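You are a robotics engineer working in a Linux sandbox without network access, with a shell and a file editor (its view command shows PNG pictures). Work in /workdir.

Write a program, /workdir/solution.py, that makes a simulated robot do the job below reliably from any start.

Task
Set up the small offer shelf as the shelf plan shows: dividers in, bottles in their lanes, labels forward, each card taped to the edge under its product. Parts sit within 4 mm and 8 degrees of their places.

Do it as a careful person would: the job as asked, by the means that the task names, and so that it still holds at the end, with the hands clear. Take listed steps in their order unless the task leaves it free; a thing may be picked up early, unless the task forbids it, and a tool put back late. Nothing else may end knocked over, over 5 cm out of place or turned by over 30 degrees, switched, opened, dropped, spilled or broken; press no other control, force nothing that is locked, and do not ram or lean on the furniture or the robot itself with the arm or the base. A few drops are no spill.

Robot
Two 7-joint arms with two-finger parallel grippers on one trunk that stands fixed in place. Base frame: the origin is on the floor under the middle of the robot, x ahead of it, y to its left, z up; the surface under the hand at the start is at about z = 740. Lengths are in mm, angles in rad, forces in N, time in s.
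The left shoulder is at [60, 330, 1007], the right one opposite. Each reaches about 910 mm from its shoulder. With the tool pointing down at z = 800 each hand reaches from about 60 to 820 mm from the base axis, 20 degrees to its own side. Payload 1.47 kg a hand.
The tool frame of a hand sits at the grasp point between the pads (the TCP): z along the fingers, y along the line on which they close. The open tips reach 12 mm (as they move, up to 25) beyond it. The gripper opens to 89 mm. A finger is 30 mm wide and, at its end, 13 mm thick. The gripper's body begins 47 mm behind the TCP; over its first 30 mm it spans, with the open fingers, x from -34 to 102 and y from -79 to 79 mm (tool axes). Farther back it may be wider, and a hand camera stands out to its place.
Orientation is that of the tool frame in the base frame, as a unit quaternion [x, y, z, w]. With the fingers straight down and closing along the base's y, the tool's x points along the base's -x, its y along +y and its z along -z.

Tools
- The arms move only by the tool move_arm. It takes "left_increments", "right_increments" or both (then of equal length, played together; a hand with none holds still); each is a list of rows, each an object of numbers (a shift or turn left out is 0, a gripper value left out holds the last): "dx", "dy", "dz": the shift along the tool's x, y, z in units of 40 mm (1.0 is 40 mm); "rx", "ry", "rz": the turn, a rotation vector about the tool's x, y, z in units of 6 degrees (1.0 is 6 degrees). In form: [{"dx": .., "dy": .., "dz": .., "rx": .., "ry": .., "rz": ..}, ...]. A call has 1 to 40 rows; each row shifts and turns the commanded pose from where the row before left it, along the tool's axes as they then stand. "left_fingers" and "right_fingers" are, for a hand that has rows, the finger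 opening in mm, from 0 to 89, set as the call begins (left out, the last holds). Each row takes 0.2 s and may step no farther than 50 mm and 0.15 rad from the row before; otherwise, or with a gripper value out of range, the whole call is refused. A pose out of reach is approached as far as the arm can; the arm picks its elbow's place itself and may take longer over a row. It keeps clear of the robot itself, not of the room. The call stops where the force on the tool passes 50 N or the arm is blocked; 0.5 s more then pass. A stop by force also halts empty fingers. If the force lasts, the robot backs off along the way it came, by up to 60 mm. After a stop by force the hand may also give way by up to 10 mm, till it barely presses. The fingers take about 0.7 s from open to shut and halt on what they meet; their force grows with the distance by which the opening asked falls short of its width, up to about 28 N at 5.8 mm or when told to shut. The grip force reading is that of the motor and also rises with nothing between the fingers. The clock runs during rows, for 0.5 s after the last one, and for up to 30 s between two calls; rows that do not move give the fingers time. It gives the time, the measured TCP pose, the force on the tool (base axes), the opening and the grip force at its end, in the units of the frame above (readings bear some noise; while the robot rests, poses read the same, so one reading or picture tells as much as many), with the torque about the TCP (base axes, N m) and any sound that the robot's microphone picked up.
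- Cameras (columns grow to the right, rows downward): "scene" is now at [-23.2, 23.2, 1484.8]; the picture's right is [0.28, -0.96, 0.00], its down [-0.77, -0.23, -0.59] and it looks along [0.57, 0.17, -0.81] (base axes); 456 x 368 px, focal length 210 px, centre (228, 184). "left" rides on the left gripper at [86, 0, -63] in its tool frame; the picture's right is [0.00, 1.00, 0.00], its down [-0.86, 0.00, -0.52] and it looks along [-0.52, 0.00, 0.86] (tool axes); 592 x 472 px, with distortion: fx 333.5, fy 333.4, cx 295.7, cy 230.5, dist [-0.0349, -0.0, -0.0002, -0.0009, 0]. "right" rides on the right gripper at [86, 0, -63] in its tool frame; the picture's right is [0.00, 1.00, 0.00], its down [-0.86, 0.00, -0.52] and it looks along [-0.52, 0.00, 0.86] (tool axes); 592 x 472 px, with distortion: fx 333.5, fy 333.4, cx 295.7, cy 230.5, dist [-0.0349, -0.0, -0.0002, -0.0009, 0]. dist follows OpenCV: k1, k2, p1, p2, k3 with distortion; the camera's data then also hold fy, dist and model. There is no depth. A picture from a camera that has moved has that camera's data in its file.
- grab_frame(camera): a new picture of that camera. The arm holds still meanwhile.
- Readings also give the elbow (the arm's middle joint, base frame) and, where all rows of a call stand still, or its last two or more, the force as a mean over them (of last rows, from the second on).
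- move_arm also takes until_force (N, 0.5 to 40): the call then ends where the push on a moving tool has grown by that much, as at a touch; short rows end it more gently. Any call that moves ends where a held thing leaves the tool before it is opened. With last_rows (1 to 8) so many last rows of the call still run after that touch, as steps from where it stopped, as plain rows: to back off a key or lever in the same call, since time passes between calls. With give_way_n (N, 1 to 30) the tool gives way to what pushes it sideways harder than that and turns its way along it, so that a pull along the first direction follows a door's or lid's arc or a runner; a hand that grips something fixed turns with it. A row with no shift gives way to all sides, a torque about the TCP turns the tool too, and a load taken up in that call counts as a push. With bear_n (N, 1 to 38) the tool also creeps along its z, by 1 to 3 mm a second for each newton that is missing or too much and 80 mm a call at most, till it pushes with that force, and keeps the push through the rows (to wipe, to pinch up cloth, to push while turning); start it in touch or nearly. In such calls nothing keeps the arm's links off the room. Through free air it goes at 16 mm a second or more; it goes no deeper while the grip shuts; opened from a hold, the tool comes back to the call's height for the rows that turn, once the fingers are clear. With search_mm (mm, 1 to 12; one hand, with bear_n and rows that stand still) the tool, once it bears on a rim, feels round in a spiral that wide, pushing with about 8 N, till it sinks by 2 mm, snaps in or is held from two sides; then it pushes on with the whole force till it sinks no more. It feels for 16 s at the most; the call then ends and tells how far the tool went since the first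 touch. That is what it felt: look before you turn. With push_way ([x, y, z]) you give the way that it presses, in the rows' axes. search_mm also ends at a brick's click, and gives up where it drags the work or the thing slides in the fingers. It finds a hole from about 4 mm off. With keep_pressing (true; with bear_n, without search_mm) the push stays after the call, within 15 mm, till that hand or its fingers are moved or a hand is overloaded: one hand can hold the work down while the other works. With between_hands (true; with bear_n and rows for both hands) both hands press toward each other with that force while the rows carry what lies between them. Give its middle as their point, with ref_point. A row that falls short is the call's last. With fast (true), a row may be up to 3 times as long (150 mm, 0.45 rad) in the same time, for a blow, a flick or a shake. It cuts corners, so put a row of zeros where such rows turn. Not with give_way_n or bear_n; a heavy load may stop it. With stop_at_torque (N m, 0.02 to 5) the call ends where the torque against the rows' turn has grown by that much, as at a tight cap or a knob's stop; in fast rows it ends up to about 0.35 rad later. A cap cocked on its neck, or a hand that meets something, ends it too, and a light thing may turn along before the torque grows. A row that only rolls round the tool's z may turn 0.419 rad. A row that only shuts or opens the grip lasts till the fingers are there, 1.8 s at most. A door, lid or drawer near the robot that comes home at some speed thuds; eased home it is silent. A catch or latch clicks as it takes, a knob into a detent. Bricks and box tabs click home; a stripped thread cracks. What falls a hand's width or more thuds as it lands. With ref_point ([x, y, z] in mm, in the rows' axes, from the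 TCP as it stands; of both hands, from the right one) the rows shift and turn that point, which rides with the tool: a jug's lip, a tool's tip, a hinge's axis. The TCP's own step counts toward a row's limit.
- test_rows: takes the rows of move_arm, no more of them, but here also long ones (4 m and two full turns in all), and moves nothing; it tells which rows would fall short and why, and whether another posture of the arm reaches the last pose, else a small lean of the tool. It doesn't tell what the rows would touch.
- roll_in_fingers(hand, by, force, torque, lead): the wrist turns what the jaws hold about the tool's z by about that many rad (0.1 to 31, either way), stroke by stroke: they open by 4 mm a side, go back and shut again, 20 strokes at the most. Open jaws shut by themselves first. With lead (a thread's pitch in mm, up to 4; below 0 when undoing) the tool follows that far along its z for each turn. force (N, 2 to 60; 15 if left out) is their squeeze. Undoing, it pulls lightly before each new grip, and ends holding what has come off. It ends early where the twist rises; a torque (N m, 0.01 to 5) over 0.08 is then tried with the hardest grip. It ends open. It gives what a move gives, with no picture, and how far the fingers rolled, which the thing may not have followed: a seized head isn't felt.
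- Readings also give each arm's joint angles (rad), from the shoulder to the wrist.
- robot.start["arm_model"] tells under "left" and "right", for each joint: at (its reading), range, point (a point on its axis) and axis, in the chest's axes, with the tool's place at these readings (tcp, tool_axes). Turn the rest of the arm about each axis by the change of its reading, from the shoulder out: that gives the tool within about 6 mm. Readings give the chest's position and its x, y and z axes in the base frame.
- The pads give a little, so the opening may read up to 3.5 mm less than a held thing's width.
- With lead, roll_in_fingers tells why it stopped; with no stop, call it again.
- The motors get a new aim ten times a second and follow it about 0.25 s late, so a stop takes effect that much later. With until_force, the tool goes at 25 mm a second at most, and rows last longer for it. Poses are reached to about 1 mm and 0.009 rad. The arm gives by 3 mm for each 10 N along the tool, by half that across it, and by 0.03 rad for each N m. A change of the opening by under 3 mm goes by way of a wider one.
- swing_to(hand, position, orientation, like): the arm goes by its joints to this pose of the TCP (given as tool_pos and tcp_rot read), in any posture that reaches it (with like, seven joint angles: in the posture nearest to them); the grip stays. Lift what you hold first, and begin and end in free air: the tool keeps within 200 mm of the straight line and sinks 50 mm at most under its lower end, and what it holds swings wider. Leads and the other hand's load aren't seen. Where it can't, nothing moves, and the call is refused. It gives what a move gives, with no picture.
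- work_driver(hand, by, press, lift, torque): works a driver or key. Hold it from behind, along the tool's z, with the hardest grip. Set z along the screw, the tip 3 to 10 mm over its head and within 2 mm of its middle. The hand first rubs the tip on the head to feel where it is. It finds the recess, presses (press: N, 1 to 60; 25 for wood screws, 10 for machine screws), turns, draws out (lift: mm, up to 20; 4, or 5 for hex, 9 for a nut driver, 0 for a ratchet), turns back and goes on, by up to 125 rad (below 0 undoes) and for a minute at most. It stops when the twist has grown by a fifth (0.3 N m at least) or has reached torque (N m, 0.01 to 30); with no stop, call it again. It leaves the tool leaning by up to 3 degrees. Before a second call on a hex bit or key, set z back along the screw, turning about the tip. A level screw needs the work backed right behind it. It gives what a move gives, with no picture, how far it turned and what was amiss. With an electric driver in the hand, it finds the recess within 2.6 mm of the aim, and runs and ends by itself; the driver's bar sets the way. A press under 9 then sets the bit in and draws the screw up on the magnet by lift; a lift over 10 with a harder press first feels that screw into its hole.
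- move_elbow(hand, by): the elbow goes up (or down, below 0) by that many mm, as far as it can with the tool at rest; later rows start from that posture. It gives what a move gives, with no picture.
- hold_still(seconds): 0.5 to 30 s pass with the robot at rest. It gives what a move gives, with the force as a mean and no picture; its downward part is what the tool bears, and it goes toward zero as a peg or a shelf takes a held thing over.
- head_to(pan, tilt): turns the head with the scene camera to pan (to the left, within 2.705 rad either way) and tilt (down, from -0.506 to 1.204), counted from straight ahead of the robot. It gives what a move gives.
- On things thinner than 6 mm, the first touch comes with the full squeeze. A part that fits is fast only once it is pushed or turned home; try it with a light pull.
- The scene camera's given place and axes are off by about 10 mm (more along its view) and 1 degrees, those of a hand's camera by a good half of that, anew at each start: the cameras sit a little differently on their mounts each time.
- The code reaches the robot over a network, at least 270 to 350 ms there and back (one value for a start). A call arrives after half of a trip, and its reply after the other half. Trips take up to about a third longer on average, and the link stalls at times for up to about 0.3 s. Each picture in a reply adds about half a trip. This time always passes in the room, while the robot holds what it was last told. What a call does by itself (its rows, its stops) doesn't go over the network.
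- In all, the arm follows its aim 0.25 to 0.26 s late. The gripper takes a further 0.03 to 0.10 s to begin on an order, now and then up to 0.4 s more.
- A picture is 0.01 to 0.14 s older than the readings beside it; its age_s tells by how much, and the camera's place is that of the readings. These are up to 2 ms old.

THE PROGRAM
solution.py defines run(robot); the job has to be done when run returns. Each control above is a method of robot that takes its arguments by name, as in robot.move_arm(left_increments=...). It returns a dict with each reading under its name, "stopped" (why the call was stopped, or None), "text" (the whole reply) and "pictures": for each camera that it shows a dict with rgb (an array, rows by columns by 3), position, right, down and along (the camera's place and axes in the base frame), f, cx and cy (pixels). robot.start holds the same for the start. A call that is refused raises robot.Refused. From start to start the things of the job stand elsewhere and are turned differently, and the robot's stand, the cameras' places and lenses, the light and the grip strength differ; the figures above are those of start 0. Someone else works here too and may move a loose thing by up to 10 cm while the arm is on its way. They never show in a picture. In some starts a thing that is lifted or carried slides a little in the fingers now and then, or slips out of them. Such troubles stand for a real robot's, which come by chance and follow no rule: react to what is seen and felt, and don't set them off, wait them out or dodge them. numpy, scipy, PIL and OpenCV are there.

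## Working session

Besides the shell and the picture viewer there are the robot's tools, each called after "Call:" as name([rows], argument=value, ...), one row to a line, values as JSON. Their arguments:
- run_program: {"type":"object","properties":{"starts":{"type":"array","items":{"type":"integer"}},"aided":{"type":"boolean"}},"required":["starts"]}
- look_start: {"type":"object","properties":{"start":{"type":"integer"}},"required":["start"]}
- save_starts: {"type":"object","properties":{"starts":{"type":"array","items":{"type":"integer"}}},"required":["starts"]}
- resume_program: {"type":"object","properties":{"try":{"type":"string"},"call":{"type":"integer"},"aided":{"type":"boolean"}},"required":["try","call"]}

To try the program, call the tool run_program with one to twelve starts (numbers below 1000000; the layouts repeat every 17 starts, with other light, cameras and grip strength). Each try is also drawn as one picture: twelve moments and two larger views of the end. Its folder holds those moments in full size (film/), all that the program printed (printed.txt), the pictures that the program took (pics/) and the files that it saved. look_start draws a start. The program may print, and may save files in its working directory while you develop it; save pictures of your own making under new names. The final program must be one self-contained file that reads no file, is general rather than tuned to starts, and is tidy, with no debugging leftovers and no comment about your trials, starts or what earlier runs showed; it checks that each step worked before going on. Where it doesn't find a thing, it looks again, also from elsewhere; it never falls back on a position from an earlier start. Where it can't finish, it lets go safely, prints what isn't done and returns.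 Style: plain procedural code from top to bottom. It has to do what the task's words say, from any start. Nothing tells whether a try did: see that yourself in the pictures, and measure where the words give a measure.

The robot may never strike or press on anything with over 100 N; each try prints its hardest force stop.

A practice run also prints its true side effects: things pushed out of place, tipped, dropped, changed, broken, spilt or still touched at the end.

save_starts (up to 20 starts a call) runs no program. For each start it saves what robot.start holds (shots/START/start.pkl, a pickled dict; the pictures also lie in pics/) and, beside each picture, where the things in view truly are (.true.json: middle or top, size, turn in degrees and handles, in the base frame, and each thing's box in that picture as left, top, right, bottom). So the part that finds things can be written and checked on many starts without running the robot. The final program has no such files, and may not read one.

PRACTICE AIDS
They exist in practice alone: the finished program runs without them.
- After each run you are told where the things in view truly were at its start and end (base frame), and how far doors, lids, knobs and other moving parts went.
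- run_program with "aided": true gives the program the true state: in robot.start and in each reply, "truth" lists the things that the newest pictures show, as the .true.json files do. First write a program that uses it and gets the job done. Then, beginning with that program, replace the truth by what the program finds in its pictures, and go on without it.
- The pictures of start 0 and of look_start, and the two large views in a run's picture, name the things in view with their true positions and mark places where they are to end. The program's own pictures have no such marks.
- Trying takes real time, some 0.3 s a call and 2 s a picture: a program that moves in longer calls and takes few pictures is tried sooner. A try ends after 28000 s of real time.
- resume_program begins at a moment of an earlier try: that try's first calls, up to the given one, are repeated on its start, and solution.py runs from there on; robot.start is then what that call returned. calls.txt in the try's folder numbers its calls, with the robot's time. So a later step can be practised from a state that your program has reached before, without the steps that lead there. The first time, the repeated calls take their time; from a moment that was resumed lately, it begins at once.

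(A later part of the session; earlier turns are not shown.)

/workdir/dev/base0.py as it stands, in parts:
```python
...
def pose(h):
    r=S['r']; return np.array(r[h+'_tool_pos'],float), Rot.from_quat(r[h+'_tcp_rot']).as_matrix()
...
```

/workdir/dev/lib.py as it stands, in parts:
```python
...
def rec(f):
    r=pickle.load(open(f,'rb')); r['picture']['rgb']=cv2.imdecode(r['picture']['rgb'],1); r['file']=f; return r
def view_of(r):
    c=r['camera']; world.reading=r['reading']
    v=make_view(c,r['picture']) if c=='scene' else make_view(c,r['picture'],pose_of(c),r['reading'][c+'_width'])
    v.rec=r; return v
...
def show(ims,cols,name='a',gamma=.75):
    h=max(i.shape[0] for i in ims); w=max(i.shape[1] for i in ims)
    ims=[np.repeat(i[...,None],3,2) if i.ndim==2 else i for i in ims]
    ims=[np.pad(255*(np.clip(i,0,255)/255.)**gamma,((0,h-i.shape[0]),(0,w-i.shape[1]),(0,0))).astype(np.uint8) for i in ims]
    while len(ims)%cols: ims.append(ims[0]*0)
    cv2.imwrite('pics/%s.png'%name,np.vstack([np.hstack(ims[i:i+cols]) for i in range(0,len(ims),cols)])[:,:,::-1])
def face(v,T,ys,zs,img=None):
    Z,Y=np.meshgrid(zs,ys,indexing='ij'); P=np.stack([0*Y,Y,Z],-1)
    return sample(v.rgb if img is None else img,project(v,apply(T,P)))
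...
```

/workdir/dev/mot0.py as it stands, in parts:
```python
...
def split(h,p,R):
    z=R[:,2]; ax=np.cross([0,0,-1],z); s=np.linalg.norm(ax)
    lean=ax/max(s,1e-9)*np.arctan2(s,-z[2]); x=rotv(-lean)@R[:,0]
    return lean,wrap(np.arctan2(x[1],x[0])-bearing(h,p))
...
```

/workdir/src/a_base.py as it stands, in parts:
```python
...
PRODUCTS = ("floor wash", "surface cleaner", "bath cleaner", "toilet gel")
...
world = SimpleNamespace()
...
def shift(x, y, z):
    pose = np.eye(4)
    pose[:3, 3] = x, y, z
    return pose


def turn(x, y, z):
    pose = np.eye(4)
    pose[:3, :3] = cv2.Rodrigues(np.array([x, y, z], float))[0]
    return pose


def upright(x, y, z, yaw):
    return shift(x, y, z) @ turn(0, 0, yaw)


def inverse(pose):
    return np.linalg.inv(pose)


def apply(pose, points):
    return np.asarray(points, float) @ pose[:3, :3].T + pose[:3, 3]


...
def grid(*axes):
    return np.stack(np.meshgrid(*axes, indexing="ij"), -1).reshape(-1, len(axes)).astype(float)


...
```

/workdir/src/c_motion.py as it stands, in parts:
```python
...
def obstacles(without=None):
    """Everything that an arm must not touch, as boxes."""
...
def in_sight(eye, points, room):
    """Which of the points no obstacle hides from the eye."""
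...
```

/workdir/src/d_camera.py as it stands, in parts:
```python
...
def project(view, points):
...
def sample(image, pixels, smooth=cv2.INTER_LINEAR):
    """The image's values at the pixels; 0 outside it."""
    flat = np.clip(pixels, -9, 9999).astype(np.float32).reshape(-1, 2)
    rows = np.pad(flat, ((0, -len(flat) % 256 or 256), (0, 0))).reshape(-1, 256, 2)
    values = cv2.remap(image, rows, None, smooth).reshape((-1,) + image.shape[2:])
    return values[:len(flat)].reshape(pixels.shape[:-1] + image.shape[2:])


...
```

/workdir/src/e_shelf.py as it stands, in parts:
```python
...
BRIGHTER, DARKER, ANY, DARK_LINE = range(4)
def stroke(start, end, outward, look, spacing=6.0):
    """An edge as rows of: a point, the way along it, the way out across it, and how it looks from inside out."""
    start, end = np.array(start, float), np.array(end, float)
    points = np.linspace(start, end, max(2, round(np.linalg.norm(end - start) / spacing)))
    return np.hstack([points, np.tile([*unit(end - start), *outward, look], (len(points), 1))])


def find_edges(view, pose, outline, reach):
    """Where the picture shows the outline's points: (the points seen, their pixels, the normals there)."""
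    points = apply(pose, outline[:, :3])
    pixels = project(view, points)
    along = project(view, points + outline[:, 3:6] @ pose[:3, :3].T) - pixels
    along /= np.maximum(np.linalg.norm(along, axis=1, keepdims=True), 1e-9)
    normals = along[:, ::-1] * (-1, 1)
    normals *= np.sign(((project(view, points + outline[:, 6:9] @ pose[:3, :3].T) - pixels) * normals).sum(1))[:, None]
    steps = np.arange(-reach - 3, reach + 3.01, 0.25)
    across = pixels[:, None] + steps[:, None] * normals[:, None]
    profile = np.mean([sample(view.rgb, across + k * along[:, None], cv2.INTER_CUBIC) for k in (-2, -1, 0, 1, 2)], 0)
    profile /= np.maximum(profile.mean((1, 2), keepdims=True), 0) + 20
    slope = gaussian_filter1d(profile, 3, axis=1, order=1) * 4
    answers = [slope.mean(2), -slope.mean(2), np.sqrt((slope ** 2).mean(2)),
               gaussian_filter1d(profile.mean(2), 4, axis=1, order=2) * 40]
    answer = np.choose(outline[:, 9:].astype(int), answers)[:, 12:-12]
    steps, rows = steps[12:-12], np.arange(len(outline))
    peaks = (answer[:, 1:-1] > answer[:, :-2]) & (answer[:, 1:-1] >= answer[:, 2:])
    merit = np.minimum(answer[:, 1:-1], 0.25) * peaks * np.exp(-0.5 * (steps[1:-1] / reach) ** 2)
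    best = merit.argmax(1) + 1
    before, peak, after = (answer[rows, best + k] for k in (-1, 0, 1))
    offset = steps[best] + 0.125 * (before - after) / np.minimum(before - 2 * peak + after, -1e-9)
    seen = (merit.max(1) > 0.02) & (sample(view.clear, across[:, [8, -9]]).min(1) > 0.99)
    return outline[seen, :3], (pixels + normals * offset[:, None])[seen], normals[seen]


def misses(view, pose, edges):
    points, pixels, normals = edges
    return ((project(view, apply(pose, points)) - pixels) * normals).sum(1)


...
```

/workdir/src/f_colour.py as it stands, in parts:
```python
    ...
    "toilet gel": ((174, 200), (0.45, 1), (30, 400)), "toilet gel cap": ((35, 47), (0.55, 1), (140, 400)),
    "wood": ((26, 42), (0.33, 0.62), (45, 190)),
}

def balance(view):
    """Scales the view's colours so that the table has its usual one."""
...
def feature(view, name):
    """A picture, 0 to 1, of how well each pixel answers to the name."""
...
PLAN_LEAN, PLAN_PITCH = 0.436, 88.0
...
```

Call:
run_program(starts=[0,6], aided=true)

```text
start 0: the program ran to its end; ended at 151 s after 86 calls; force stops 0; side effects: offer card bath is still touched; picture: runs/018_start0/film.png
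truly, at the start (base frame, mm): shelf divider middle [344.0, -190.0, 775.0], turned -5.0 degrees; shelf divider middle [393.0, -194.0, 775.0], turned -5.0 degrees; shelf divider middle [443.0, -199.0, 775.0], turned -5.0 degrees; shelf divider middle [493.0, -203.0, 775.0], turned -5.0 degrees; shelf divider middle [543.0, -207.0, 775.0], turned -5.0 degrees; small floor wash bottle middle [776.0, 468.0, 816.0], turned -133.0 degrees; small floor wash bottle middle [654.0, 454.0, 816.0], turned 163.0 degrees; small surface cleaner bottle middle [698.0, 539.0, 816.0], turned -15.0 degrees; small surface cleaner bottle middle [431.0, 301.0, 816.0], turned -151.0 degrees; small bath cleaner bottle middle [664.0, 173.0, 816.0], turned 113.0 degrees; small bath cleaner bottle middle [501.0, 426.0, 816.0], turned 168.0 degrees; small toilet gel bottle middle [419.0, 544.0, 816.0], turned 44.0 degrees; small toilet gel bottle middle [530.0, 536.0, 816.0], turned -27.0 degrees; floor wash card middle [321.0, 88.0, 778.0], turned -92.0 degrees; surface cleaner card middle [328.0, 311.0, 778.0], turned -92.0 degrees; bath cleaner card middle [317.0, -24.0, 778.0], turned -92.0 degrees
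truly, at the end (base frame, mm): shelf divider middle [344.0, -190.0, 775.0], turned -5.0 degrees; shelf divider middle [393.0, -194.0, 775.0], turned -5.0 degrees; shelf divider middle [443.0, -199.0, 775.0], turned -5.0 degrees; shelf divider middle [493.0, -203.0, 775.0], turned -5.0 degrees; shelf divider middle [543.0, -207.0, 775.0], turned -5.0 degrees; small floor wash bottle middle [776.0, 468.0, 816.0], turned -133.0 degrees; small floor wash bottle middle [654.0, 454.0, 816.0], turned 163.0 degrees; small surface cleaner bottle middle [698.0, 539.0, 816.0], turned -15.0 degrees; small surface cleaner bottle middle [431.0, 301.0, 816.0], turned -151.0 degrees; small bath cleaner bottle middle [664.0, 173.0, 816.0], turned 113.0 degrees; small bath cleaner bottle middle [501.0, 426.0, 816.0], turned 168.0 degrees; small toilet gel bottle middle [419.0, 544.0, 816.0], turned 44.0 degrees; small toilet gel bottle middle [530.0, 536.0, 816.0], turned -27.0 degrees; floor wash card middle [320.0, 88.0, 778.0], turned -92.0 degrees; surface cleaner card middle [328.0, 311.0, 778.0], turned -92.0 degrees; bath cleaner card middle [443.0, 103.0, 813.0], turned -89.0 degrees
(5, 0, 0) [469.8  90.1 871.4] [-0.7, -0.3, 0.0] open [470.0, 90.0, 819.0] 90 up [470.0, 90.0, 819.0] 90 [787.0, 851.0] 
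   peel [3.2, -1.0, 0.0, -0.8] 0.8 [445.0, 90.0, 822.0] 90 [790.0, 854.0] [444.7  90.1 874.6]
(5, -2, 0) [470.4  90.7 871.8] [-0.9, 0.0, 0.4] open [470.0, 90.0, 819.0] 90 up [470.0, 90.0, 819.0] 90 [787.0, 851.0] 
   peel [4.6, -0.4, -0.1, 0.1] 0.8 [445.0, 90.0, 823.0] 88 [790.0, 855.0] [447.1  90.  874.8]
(5, 0, 2) [469.8  90.8 869.8] [-0.8, -0.3, 0.4] open [449.0, 102.0, 826.0] 43 up [461.0, 104.0, 826.0] 66 [783.0, 868.0] LOST
   peel [1.1, 3.8, 2.5, 3.5] 0.8 [443.0, 103.0, 813.0] 89 [766.0, 860.0] [445.3  89.7 869. ]
[dev] real 264 s, cpu 3 s, calls 86, pictures 12, clock 151

start 6: the program ran to its end; ended at 106 s after 57 calls; force stops 0; side effects: offer card bath is still touched; picture: runs/018_start6/film.png
truly, at the start (base frame, mm): shelf divider middle [470.0, -372.0, 775.0], turned 17.0 degrees; shelf divider middle [518.0, -357.0, 775.0], turned 17.0 degrees; shelf divider middle [566.0, -343.0, 775.0], turned 17.0 degrees; shelf divider middle [614.0, -328.0, 775.0], turned 17.0 degrees; shelf divider middle [661.0, -313.0, 775.0], turned 17.0 degrees; small floor wash bottle middle [451.0, -108.0, 816.0], turned -91.0 degrees; small floor wash bottle middle [791.0, 323.0, 816.0], turned 40.0 degrees; small surface cleaner bottle middle [326.0, 389.0, 816.0], turned 67.0 degrees; small surface cleaner bottle middle [652.0, 54.0, 816.0], turned 14.0 degrees; small bath cleaner bottle middle [654.0, 346.0, 816.0], turned -110.0 degrees; small bath cleaner bottle middle [429.0, 170.0, 816.0], turned 153.0 degrees; small toilet gel bottle middle [419.0, 291.0, 816.0], turned 139.0 degrees; small toilet gel bottle middle [499.0, 322.0, 816.0], turned -112.0 degrees; floor wash card middle [338.0, -118.0, 778.0], turned -89.0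 degrees; surface cleaner card middle [335.0, 106.0, 778.0], turned -89.0 degrees; bath cleaner card middle [339.0, -230.0, 778.0], turned -89.0 degrees
truly, at the end (base frame, mm): shelf divider middle [470.0, -372.0, 775.0], turned 17.0 degrees; shelf divider middle [518.0, -357.0, 775.0], turned 17.0 degrees; shelf divider middle [566.0, -343.0, 775.0], turned 17.0 degrees; shelf divider middle [614.0, -328.0, 775.0], turned 17.0 degrees; shelf divider middle [661.0, -313.0, 775.0], turned 17.0 degrees; small floor wash bottle middle [451.0, -115.0, 816.0], turned -90.0 degrees; small floor wash bottle middle [791.0, 323.0, 816.0], turned 40.0 degrees; small surface cleaner bottle middle [326.0, 389.0, 816.0], turned 67.0 degrees; small surface cleaner bottle middle [652.0, 54.0, 816.0], turned 14.0 degrees; small bath cleaner bottle middle [654.0, 346.0, 816.0], turned -110.0 degrees; small bath cleaner bottle middle [429.0, 170.0, 816.0], turned 153.0 degrees; small toilet gel bottle middle [419.0, 291.0, 816.0], turned 139.0 degrees; small toilet gel bottle middle [499.0, 322.0, 816.0], turned -112.0 degrees; floor wash card middle [338.0, -118.0, 778.0], turned -89.0 degrees; surface cleaner card middle [335.0, 106.0, 778.0], turned -89.0 degrees; bath cleaner card middle [447.0, -33.0, 818.0], turned -87.0 degrees
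(12, 3, 0) [468.3 -41.1 870.6] [-2.5, -2.0, 0.4] open [470.0, -41.0, 819.0] 90 up [470.0, -41.0, 819.0] 90 [787.0, 851.0] 
   peel [0.4, -0.2, 0.2, 0.3] 0.9 [446.0, -42.0, 823.0] 93 [791.0, 855.0] [443.2 -41.7 874.3]
(5, 3, 2) [466.  -41.2 869.3] [-2.1, -0.1, -0.3] open [453.0, -43.0, 827.0] 49 up [462.0, -43.0, 831.0] 67 [801.0, 861.0] LOST
   peel [-0.2, -0.1, 0.1, -0.9] 0.9 [447.0, -33.0, 818.0] 96 [775.0, 861.0] [441.8 -41.4 871.4]
[dev] real 175 s, cpu 2 s, calls 57, pictures 9, clock 105
```

```bash
cd /workdir && cat > /tmp/t.py <<'E'
exec(open('/workdir/dev/lib.py').read())
import json
for run in sorted(glob.glob('runs/01[56]_start*')):
    n=int(run.split('start')[1])
    T0={(x['name'],tuple(x['centre'])):x for c in ('scene','left','right') for x in json.load(open(f'shots/{n}/pics/000_{c}.true.json'))['things']}
    known=[(k[0],np.array(k[1])) for k in T0]
    for f in sorted(glob.glob(run+'/v*.pkl')):
        r=pickle.load(open(f,'rb')); T=r['truth']; T=T['things'] if isinstance(T,dict) else T
        for t in T or []:
            c=np.array(t['centre'])
            if c[2]<(818 if 'bottle' in t['name'] else 780 if 'plan' not in t['name'] else 999) and not any(a==t['name'] and np.linalg.norm(b-c)<5 for a,b in known):
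                if any(a==t['name'] for a,b in known): print(run[5:],f[-8:-4],t['name'],c,end='; ')
                known.append((t['name'],c))
    r=pickle.load(open(run+'/v013.pkl','rb')); r=pickle.load(open(run+'/v014.pkl','rb'))
    S=inverse(r['shelf']); B=np.array([apply(S,t.pose[:3,3]) for t in r['things'] if t.kind=='bottle']); C=np.array([apply(S,t.pose[:3,3]) for t in r['things'] if t.kind=='card']); D=np.array([apply(S,t.pose[:3,3]) for t in r['things'] if t.kind=='divider'])
    f=lambda A:'x %d..%d y %d..%d'%(A[:,0].min(),A[:,0].max(),A[:,1].min(),A[:,1].max())
    print('\n',n,'bottles',f(B),'| cards',len(C),f(C),'| div',f(D))
E
python3 /tmp/t.py | grep -v '^$'; grep -A3 '^339 ' runs/016_start3/moves.txt | cut -c1-150;  grep -B4 -A3 '^324 ' runs/016_start13/moves.txt | cut -c1-150
```

```text
 0 bottles x -51..305 y 31..403 | cards 3 x -154..-142 y -164..170 | div x -127..71 y -347..-330
 1 bottles x -106..315 y -10..383 | cards 3 x -151..-119 y -290..44 | div x 25..225 y -391..-379
 4 bottles x -143..310 y 113..417 | cards 3 x -119..-110 y -163..172 | div x -62..136 y -380..-361
 10 bottles x -113..302 y 118..415 | cards 3 x -152..-138 y -174..161 | div x -104..80 y -389..-313
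 11 bottles x -134..209 y -1..372 | cards 3 x -121..-100 y -280..54 | div x 49..215 y -393..-282
016_start13 v024 shelf divider [ 411. -152.  767.]; 
 13 bottles x -150..254 y 117..354 | cards 3 x -139..-131 y -170..165 | div x -125..44 y -412..-306
 14 bottles x -43..213 y 11..387 | cards 3 x -131..-107 y -191..143 | div x 23..219 y -404..-364
 16 bottles x -130..263 y 124..411 | cards 3 x -178..-148 y -203..132 | div x 45..245 y -358..-357
016_start2 v028 shelf divider [ 610. -502.  775.]; 
 2 bottles x -122..316 y 180..388 | cards 3 x -147..-127 y -186..148 | div x -55..142 y -386..-357
016_start3 v062 small bath cleaner bottle [428. 370. 816.]; 
 3 bottles x -91..365 y 67..382 | cards 3 x -160..-152 y -181..154 | div x 1..199 y -396..-364
016_start5 v086 surface cleaner card [276.  94. 779.]; 016_start5 v086 bath cleaner card [ 277. -241.  779.]; 016_start5 v087 bath cleaner card [ 287. -241.  778.]; 
 5 bottles x -145..241 y 6..413 | cards 3 x -155..-153 y -177..158 | div x -93..99 y -405..-352
 6 bottles x -143..321 y -99..397 | cards 3 x -134..-131 y -221..114 | div x 0..190 y -363..-305
 7 bottles x -175..278 y 37..398 | cards 3 x -160..-141 y -224..111 | div x -47..148 y -361..-323
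016_start8 v085 surface cleaner card [518.  -4. 778.]; 016_start8 v092 surface cleaner card [521.  14. 778.]; 
 8 bottles x -118..324 y 180..408 | cards 3 x -63..-18 y -225..107 | div x -29..170 y -395..-383
016_start9 v057 small bath cleaner bottle [783. 256. 767.]; 
 9 bottles x -100..265 y 98..398 | cards 3 x -156..-150 y -74..261 | div x -45..149 y -390..-345
339 move_arm t=774.0 l 2 [381.5 253.2 838.9] w 45.6 F [0.0, 0.2, 0.5] q [0.5, -0.4, -0.5, 2.9, -1.8, 0.2, 1.8]  
340 move_arm t=776.8 l 6 [342.9 253.5 895.2] w 45.6 F [1.0, 0.3, 0.1] q [-0.7, -0.8, 0.6, 2.9, -2.1, -0.6, 2.3]  
342 move_arm t=813.9 l 29 [ 308.3  188.  1003.6] w 45.6 F [0.2, -0.3, 0.4] q [-0.4, -0.8, 0.7, 2.4, -2.7, -0.9, 0.1]  
344 swing_to t=818.2 l 0 [ 308.1  188.  1003.5] w 45.6 F [-1.0, 0.0, -0.3] q [0.8, -1.0, 0.0, 2.8, -0.4, 1.0, -2.2]  
320 move_arm t=712.4 l 2 [382.  251.6 840.9] w 0.1 F [-0.7, -0.2, -0.3] q [0.5, -0.4, -0.4, 2.9, -1.8, 0.2, 1.8]  
321 move_arm t=714.6 l 5 [381.9 251.7 840.6] w 45.6 F [0.4, 0.3, 0.2] q [0.5, -0.4, -0.4, 2.9, -1.8, 0.2, 1.8]  
322 move_arm t=718.0 l 17 [393.3 251.8 838.7] w 45.6 F [-1.2, 0.3, 1.5] q [0.5, -0.3, -0.5, 2.9, -1.9, 0.2, 1.8] stopped in row 13 (left hand): the fo
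323 move_arm t=719.3 l 2 [381.9 253.1 839.7] w 45.6 F [-0.4, -0.3, -0.6] q [0.5, -0.4, -0.4, 2.9, -1.8, 0.2, 1.8]  
324 move_arm t=722.0 l 6 [343.2 254.  898.4] w 45.6 F [-0.5, -0.7, 0.9] q [-0.7, -0.8, 0.6, 2.9, -2.1, -0.6, 2.3]  
326 move_arm t=759.2 l 29 [ 307.3  187.9 1002.5] w 45.6 F [0.6, 0.2, -0.9] q [-0.4, -0.8, 0.7, 2.4, -2.8, -0.9, 0.1]  
328 swing_to t=763.7 l 0 [ 307.3  188.  1002. ] w 45.6 F [0.2, 0.0, -0.1] q [0.8, -1.0, 0.0, 2.8, -0.4, 1.0, -2.2]  
329 move_arm t=769.4 l 24 [ 451.6  235.5 1124.7] w 45.6 F [0.4, -0.8, 1.3] q [0.4, -0.6, -0.3, 2.3, 0.3, 1.0, -1.1]  
```

```bash
cd /workdir && cat >> dev/lib.py <<'E'
import json
GOOD=[d for d in sorted(glob.glob('runs/01[56]_start*')) if not d.endswith(('start16','start7'))]
def truths(r):
    T=r['truth']; return (T['things'] if isinstance(T,dict) else T) or []
def tpose(t,deck=844.4):
    yaw=np.radians(t['yaw']); c=t['centre']
    if 'bottle' in t['name']: return upright(c[0],c[1],740 if c[2]<818 else deck if abs(c[2]-921)<1.1 else c[2]-76.5,yaw+np.pi/2)
    if 'divider' in t['name']: return upright(c[0],c[1],803 if c[2]==775 else deck+43 if c[2]==860 else c[2]+27.5,yaw)
    return upright(c[0],c[1],c[2]+32,yaw+np.pi/2)
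def tthing(t):
    return SimpleNamespace(kind=t['name'].split()[-1],product=next((p for p in PRODUCTS if p in t['name']),None),pose=tpose(t),truth=t)
def tthings(r): return [tthing(t) for t in truths(r) if t['name'].split()[-1] in('bottle','divider','card')]
def each_view(runs,want=lambda r:True):
    """yields balanced views with world set to the truth of that moment"""
    for d in runs:
        fs=sorted(glob.glob(d+'/v*.pkl')); last=pickle.load(open(fs[-1],'rb'))
        world.mount=last['mount']; world.shelf=last['shelf']; world.cast={}; world.things=[]; world.plan=last.get('plan',None)
        if world.plan is None: world.plan=world.shelf@shift(275,0,0)@turn(0,PLAN_LEAN,0)
        for k in (1,7): balance(view_of(rec(fs[k])))
        for f in fs:
            r=pickle.load(open(f,'rb')); r['file']=f
            if not want(r): continue
            r['picture']['rgb']=cv2.imdecode(r['picture']['rgb'],1); world.things=tthings(r)
            yield balance(view_of(r))
E
cat > /tmp/t.py <<'E'
exec(open('/workdir/dev/lib.py').read())
ys=np.arange(34,-34,-.5); zs=np.arange(160,-6,-.5)
acc={}
for v in each_view(GOOD,lambda r:'look_at_face' in r['tag'] or 'look' in r['tag']):
    if v.camera=='scene': continue
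    for t in world.things:
        if t.kind!='bottle' or t.truth['tilt']: continue
        e=apply(inverse(t.pose),v.eye)-(0,0,50); d=np.linalg.norm(e); e/=d
        if d>330 or abs(e[0])<.55: continue
        s=-1 if e[0]<0 else 1
        T=t.pose@turn(0,0,0 if s<0 else np.pi)@shift(-18.3,0,0)
        P=apply(T,grid((0,),(-20,0,20),(12,50,85)))
        if not in_sight(v.eye,P,obstacles(t)).all() or sample(v.clear,project(v,P)).min()<1: continue
        acc.setdefault((t.product,s),[]).append(face(v,T,ys,zs))
ims=[np.median(acc[p,s],0) for p in PRODUCTS for s in (-1,1)]
print([len(acc[p,s]) for p in PRODUCTS for s in (-1,1)])
pickle.dump(acc,open('/tmp/faces.pkl','wb'))
for im in ims:
    im[20::20,:4]=255; im[:4,8::20]=255
show([cv2.resize(i[110:],None,fx=2.2,fy=2.2) for i in ims],4,gamma=.7)
E
python3 /tmp/t.py
```

```text
[22, 9, 22, 7, 14, 7, 14, 6]
```

View /workdir/pics/a.png

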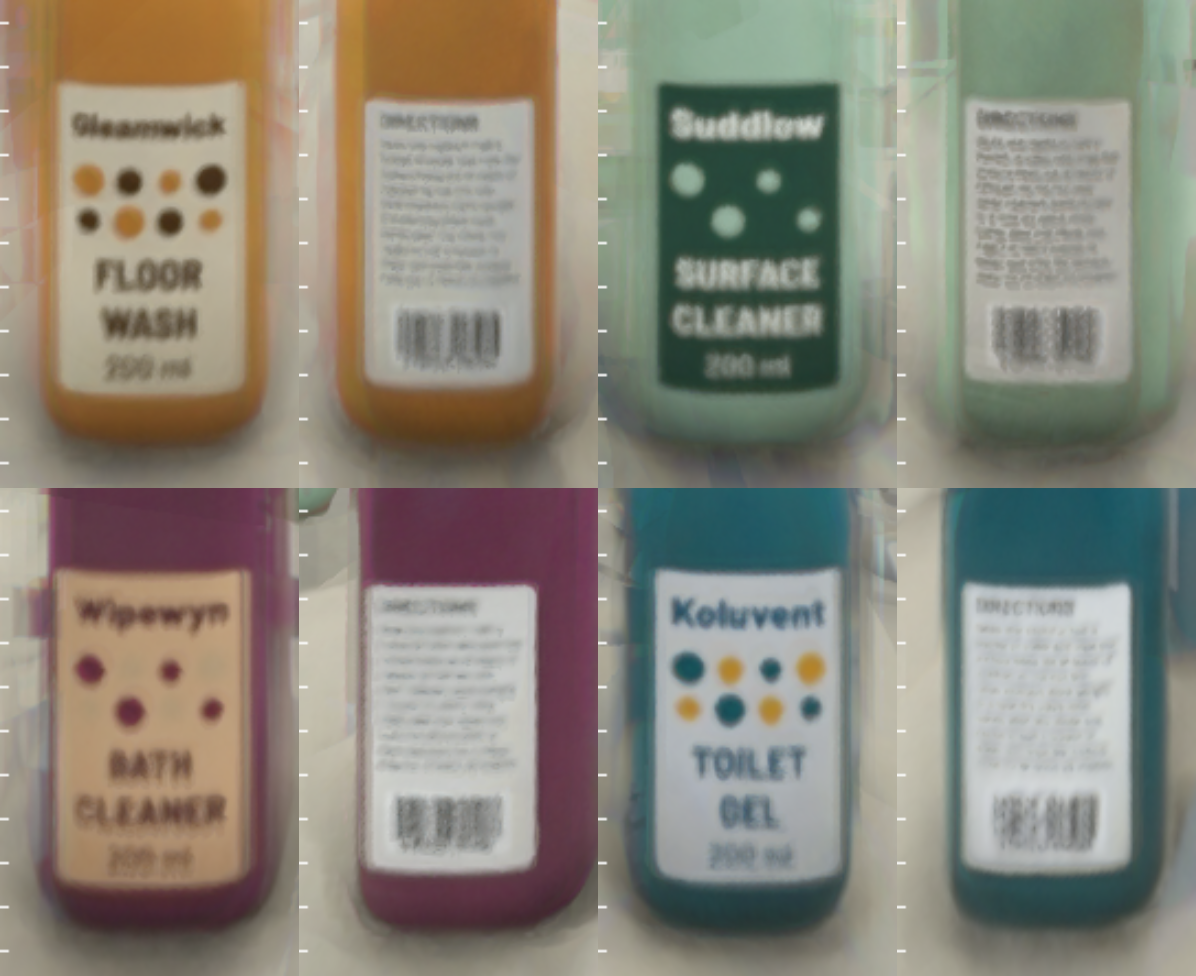

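```bash
cd /workdir && cat > /tmp/t.py <<'E'
exec(open('/workdir/dev/lib.py').read())
acc={}
for v in each_view(GOOD,lambda r:'look_at_face' in r['tag'] or 'look' in r['tag']):
    if v.camera=='scene': continue
    for t in world.things:
        if t.kind=='bottle' or t.truth['tilt']%90: continue
        e=apply(inverse(t.pose),v.eye)-(0,0,-30); d=np.linalg.norm(e); e/=d
        if d>340 or abs(e[0])<.4: continue
        if t.kind=='card':
            if e[0]>0 or t.pose[2,3]<830: continue
            T=t.pose; k=t.product
        else:
            T=t.pose@shift(2.5*np.sign(e[0]),0,0); k='div%d'%(t.pose[2,3]>850)
        P=apply(T,grid((0,),(-40,40),(-3,-35)))
        if not in_sight(v.eye,P,obstacles(t)).all() or sample(v.clear,project(v,P)).min()<1: continue
        acc.setdefault(k,[]).append(face(v,T,np.arange(62,-62,-.25),np.arange(8,-72,-.25)))
print({k:len(a) for k,a in acc.items()})
ims=[np.median(a,0) for a in acc.values()]
for im in ims:
    im[32::40,:8]=255; im[:8,8::40]=255
show(ims,2,gamma=.8)
E
python3 /tmp/t.py
```

```text
{'div1': 5, 'floor wash': 29, 'surface cleaner': 22, 'bath cleaner': 21, 'div0': 2}
```

View /workdir/pics/a.png

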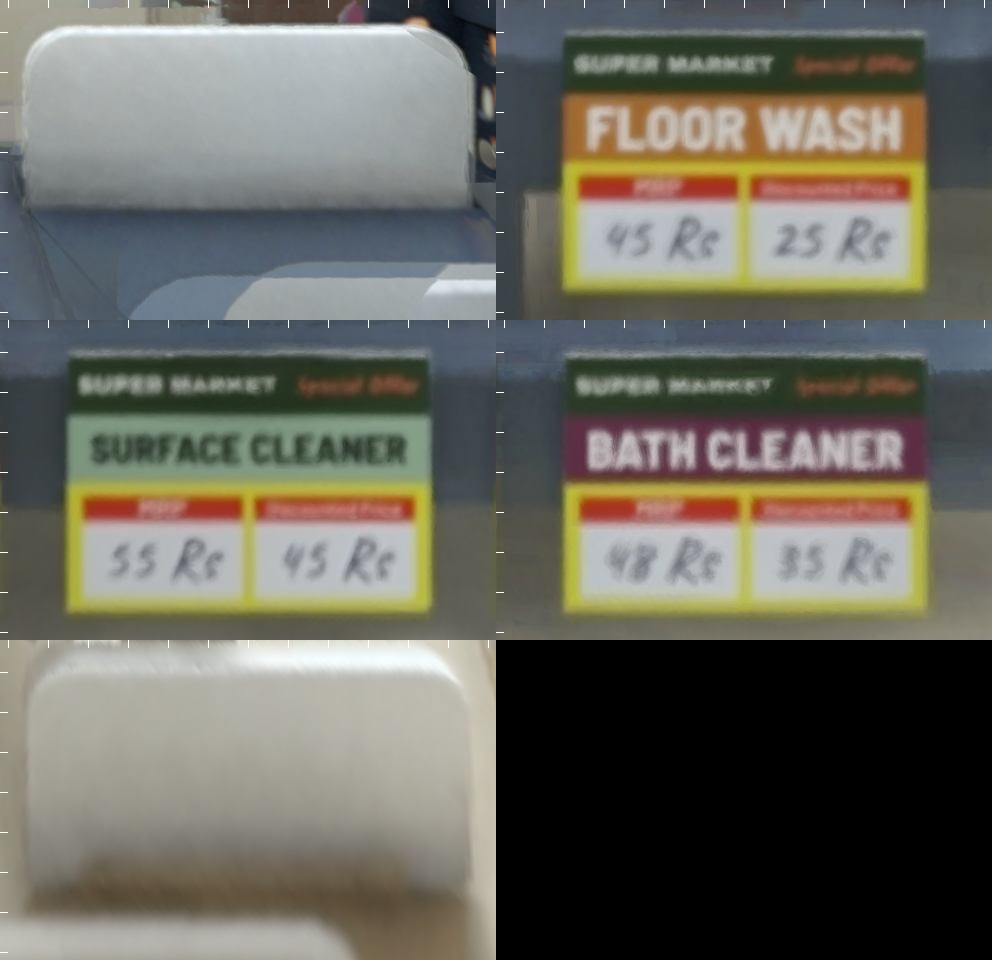

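```bash
cd /workdir && python3 - <<'E'
s=open('src/e_shelf.py').read()
s=s.replace('''def find_edges(view, pose, outline, reach):
    """Where the picture shows the outline's points: (the points seen, their pixels, the normals there)."""''','''def find_edges(view, pose, outline, reach, colour=None):
    """Where the picture shows the outline, with the colour inside it: (the points seen, their pixels, the normals there)."""''')
s=s.replace('''    best = merit.argmax(1) + 1
''','''    if colour is not None:
        shown = sample(feature(view, colour), across)
        inside = np.max([shown[:, 13 - k:-13 - k] for k in (4, 8, 12)], 0)
        merit *= np.clip(1.5 * (inside - 0.8 * shown[:, 23:-3]), 0, 1)
    best = merit.argmax(1) + 1
''')
open('src/e_shelf.py','w').write(s)
s=open('src/f_colour.py').read()
s=s.replace('''    "wood": ((26, 42), (0.33, 0.62), (45, 190)),
''','''    "header": ((85, 140), (0.2, 0.7), (20, 110)), "yellow": ((50, 66), (0.5, 1), (70, 400)),
    "wood": ((26, 42), (0.33, 0.62), (45, 190)),
''')
open('src/f_colour.py','w').write(s)
E
cat > src/g_fit.py <<'E'
# ---------------------------------------------------------------- what the things look like

# Heights on a bottle's body with its half depth and half width there, and how square its section is.
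SHAPES = {
    "floor wash": (((0, 16.5, 25), (5, 18.3, 27), (100, 18.3, 27), (110, 17, 24), (118, 14, 18), (124, 12, 12)), 3.0),
    "surface cleaner": (((0, 16.5, 25), (5, 18.3, 27), (112, 18.3, 27), (118, 17, 24), (122, 14, 18), (125, 12, 12)), 3.0),
    "bath cleaner": (((0, 16.5, 25), (5, 18.3, 27), (112, 18.3, 27), (118, 17, 24), (122, 14, 18), (125, 12, 12)), 3.0),
    "toilet gel": (((0, 16.5, 25), (5, 18.3, 27), (80, 18.3, 27), (100, 16.5, 23), (115, 14, 17), (124, 12, 12)), 3.0),
}
CAP = ((129, 13.5, 13.5), (152, 13.5, 13.5), (153, 12.7, 12.7))
LABELS = {-1: (21, 16, 86), 1: (19.3, 17.5, 82.3)}


def rings(levels, squareness):
    way = np.exp(1j * np.linspace(0, 2 * np.pi, 40, endpoint=False))
    x, y = (np.sign(part) * np.abs(part) ** (2 / squareness) for part in (way.real, way.imag))
    return np.vstack([np.column_stack([depth * x, width * y, z + 0 * x]) for z, depth, width in levels])


def on_label(product, side, ys, zs):
    """Points on a bottle's front (side -1) or back."""
    (_, (_, depth, width), *_), squareness = SHAPES[product]
    y, z = grid(ys, zs).T
    return np.column_stack([side * depth * (1 - np.abs(y / width) ** squareness) ** (1 / squareness), y, z])


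def divider_face(x):
    arc = np.exp(1j * np.linspace(0, np.pi / 2, 6)) * 13 + (42.5 - 13j)
    return np.array([(x, side * spot.real, spot.imag) for side in (-1, 1) for spot in (*arc, 55.5 - 55j)])


def silhouette(view, pose, points):
    """The outline of the convex hull of the points, and its corners in the picture."""
    pixels = project(view, apply(pose, points)).astype(np.float32)
    loop = cv2.convexHull(pixels, returnPoints=False)[:, 0]
    loop = np.append(loop, loop[0])
    length = np.append(0, np.cumsum(np.linalg.norm(np.diff(pixels[loop], axis=0), axis=1)))
    at = np.arange(0, length[-1] - 0.2, max(4, length[-1] / 120))
    spots, ahead = (np.column_stack([np.interp(at + k, length, axis) for axis in points[loop].T]) for k in (0, 0.2))
    ways = [way / np.linalg.norm(way, axis=1, keepdims=True) for way in (ahead - spots, spots - points.mean(0))]
    return np.column_stack([spots, *ways, np.full(len(at), ANY)]), pixels[loop]


def outlines(thing, view, pose):
    """The thing's edges that show in the view, each with the colour inside it."""
    eye = apply(inverse(pose), view.eye)
    side = 1 if eye[0] > 0 else -1
    if thing.kind == "divider":
        faces = divider_face(2.5 * side), divider_face(-2.5 * side)
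        return [(silhouette(view, pose, points)[0], None) for points in (np.vstack(faces), faces[0])[:1 + (abs(eye[0]) > 20)]]
    if thing.kind == "card":
        parts = [(silhouette(view, pose, grid((-0.3, 0.3), (-45, 45), (-64, 0)))[0], None)]
        if eye[0] < -0.2 * np.linalg.norm(eye):
            parts += [(stroke((-0.5, -42, z), (-0.5, 42, z), (0, 0, up), ANY, 4), colour)
                      for z, up, colour in ((-15.4, -1, "header"), (-32, 1, "yellow"))]
        return parts
    cap, corners = silhouette(view, pose, rings(CAP, 2))
    body = silhouette(view, pose, rings(*SHAPES[thing.product]))[0]
    uncovered = [cv2.pointPolygonTest(corners, tuple(pixel), True) < -2 for pixel in project(view, apply(pose, body[:, :3]))]
    parts = [(cap, thing.product + " cap"), (body[uncovered], thing.product)]
    half, low, high = LABELS[side]
    for ys, zs, along, inward in (((-half, half), np.arange(low + 3, high, 6), (0, 0, 1), (0, -1, 0)),
                                  (np.linspace(3 - half, half - 3, 8), (low, high), (0, 1, 0), (0, 0, -1))):
        spots = on_label(thing.product, side, ys, zs)
        normals = spots * (1, 0.35, 0)
        facing = ((eye - spots) * normals).sum(1) / np.linalg.norm(eye - spots, axis=1) / np.linalg.norm(normals, axis=1)
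        rows = np.column_stack([spots, np.tile(along, (len(spots), 1)), np.sign(spots - (0, 0, 50)) * inward, np.full(len(spots), ANY)])
        parts.append((rows[facing > 0.2], thing.product))
    return parts


# ---------------------------------------------------------------- fitting a thing to pictures

# How far a pose may stray from a guess: along x, y and z in mm, and about them in rad.
STANDING = np.array([30, 30, 0.4, 0.003, 0.003, 1.0])
LEANING = np.array([30, 30, 0.4, 0.003, 0.05, 1.0])
LOOSE = np.array([30, 30, 30, 0.5, 0.5, 0.5])


def edges_of(thing, view, pose, reach, room):
    """The edges of the thing that are found in the view, and how many could have been."""
    found, expected = [], 0
    for outline, colour in outlines(thing, view, pose):
        points = apply(pose, outline[:, :3])
        outline = outline[(sample(view.clear, project(view, points)) > 0.99) & in_sight(view.eye, points, room)] if len(points) else outline
        if len(outline):
            found.append(find_edges(view, pose, outline, reach, colour))
            expected += len(outline)
    return [np.vstack(part) for part in zip(*found)] or [np.zeros((0, width)) for width in (3, 2, 2)], expected


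def refine(thing, views, guess, frame, slack, reaches, room):
    """The guess moved in the frame until the thing's edges lie on those in the views, and the share of them that do."""
    to_frame = inverse(frame) @ guess

    def placed(values):
        return frame @ shift(*values[:3] * slack[:3]) @ turn(*values[3:] * slack[3:]) @ to_frame

    def residuals(values):
        return np.concatenate([misses(view, placed(values), edges) for view, (edges, _) in zip(views, found)])

    values = np.zeros(6)
    for reach in reaches:
        found = [edges_of(thing, view, placed(values), reach, room) for view in views]
        for _ in range(2):
            miss = residuals(values)
            slopes = np.column_stack([(residuals(values + step) - miss) * 1e3 for step in np.eye(6) / 1e3])
            for scale in np.array([1, 0.6, 0.4]) * max(reach / 2, 1.2):
                weights = 1 / (1 + (miss / scale) ** 2) / max(reach, 4)
                step = np.linalg.solve(slopes.T * weights @ slopes + np.eye(6), -slopes.T * weights @ (miss - slopes @ np.zeros(6)) - values)
            values = values + step
    return np.sum(np.abs(residuals(values)) < 1) / (sum(count for _, count in found) + 10), placed(values)
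E
python3 - <<'E'
s=open('/workdir/src/g_fit.py').read()
a=s.index("        for _ in range(2):\n            miss = residuals"); b=s.index("    return np.sum(np.abs(residuals(values)) < 1)")
s=s[:a]+'''        miss, step = residuals(values), np.zeros(6)
        slopes = np.column_stack([(residuals(values + probe) - miss) * 1e3 for probe in np.eye(6) / 1e3])
        for scale in np.array([1, 0.7, 0.5, 0.4]) * max(reach / 2, 1.5):
            weighted = slopes.T / (1 + ((miss + slopes @ step) / scale) ** 2) / max(reach, 4)
            step = np.linalg.solve(weighted @ slopes + np.eye(6), -weighted @ miss - values)
        values = values + step
'''+s[b:]
open('/workdir/src/g_fit.py','w').write(s)
E
cat >> dev/lib.py <<'E'
def overlay(v,t,pose,zoom=3,half=70,room=None):
    c=project(v,apply(pose,(0,0,85 if t.kind=='bottle' else -30))).astype(int); im=np.pad(v.rgb,((300,300),(300,300),(0,0)))
    c=np.clip(c,-100,(690,570)); o=c-half
    im=cv2.resize(im[o[1]+300:o[1]+300+2*half,o[0]+300:o[0]+300+2*half],None,fx=zoom,fy=zoom,interpolation=cv2.INTER_CUBIC)
    for rows,_ in outlines(t,v,pose):
        for p in project(v,apply(pose,rows[:,:3])): cv2.circle(im,tuple((((p-o+.5)*zoom-.5)*16).astype(int).tolist()),14,(255,0,0),-1,8,4)
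    return im
E
cat > /tmp/t.py <<'E'
exec(open('/workdir/dev/lib.py').read())
D={p:[] for p in PRODUCTS}; ims=[]
for v in each_view(GOOD,lambda r:'look_at_face' in r['tag'] or 'look' in r['tag']):
    if v.camera=='scene': continue
    for t in world.things:
        if t.kind!='bottle' or t.truth['tilt']: continue
        e=apply(inverse(t.pose),v.eye)-(0,0,80); d=np.linalg.norm(e); e/=d
        P=apply(t.pose,grid((-15,15),(-25,25),(12,85,150)))
        if d>300 or e[2]>.75 or in_sight(v.eye,P,obstacles(t)).mean()<.9 or sample(v.clear,project(v,P)).min()<1: continue
        q,pose=refine(t,[v],t.pose,t.pose,STANDING,(3,2),obstacles(t))
        D[t.product].append((e[2],overlay(v,t,pose,1.6,105),q))
for p in PRODUCTS:
    D[p].sort(key=lambda x:x[0]); print(p,len(D[p]),np.round([x[2] for x in D[p][:14]],2).tolist()); ims+=[x[1] for x in D[p][:4]]
show(ims,4)
E
python3 /tmp/t.py
```

```text
floor wash 9 [0.45, 0.49, 0.3, 0.62, 0.65, 0.47, 0.46, 0.46, 0.72]
surface cleaner 5 [0.45, 0.73, 0.43, 0.43, 0.7]
bath cleaner 9 [0.51, 0.43, 0.49, 0.32, 0.58, 0.62, 0.27, 0.16, 0.2]
toilet gel 5 [0.27, 0.22, 0.22, 0.21, 0.42]
```

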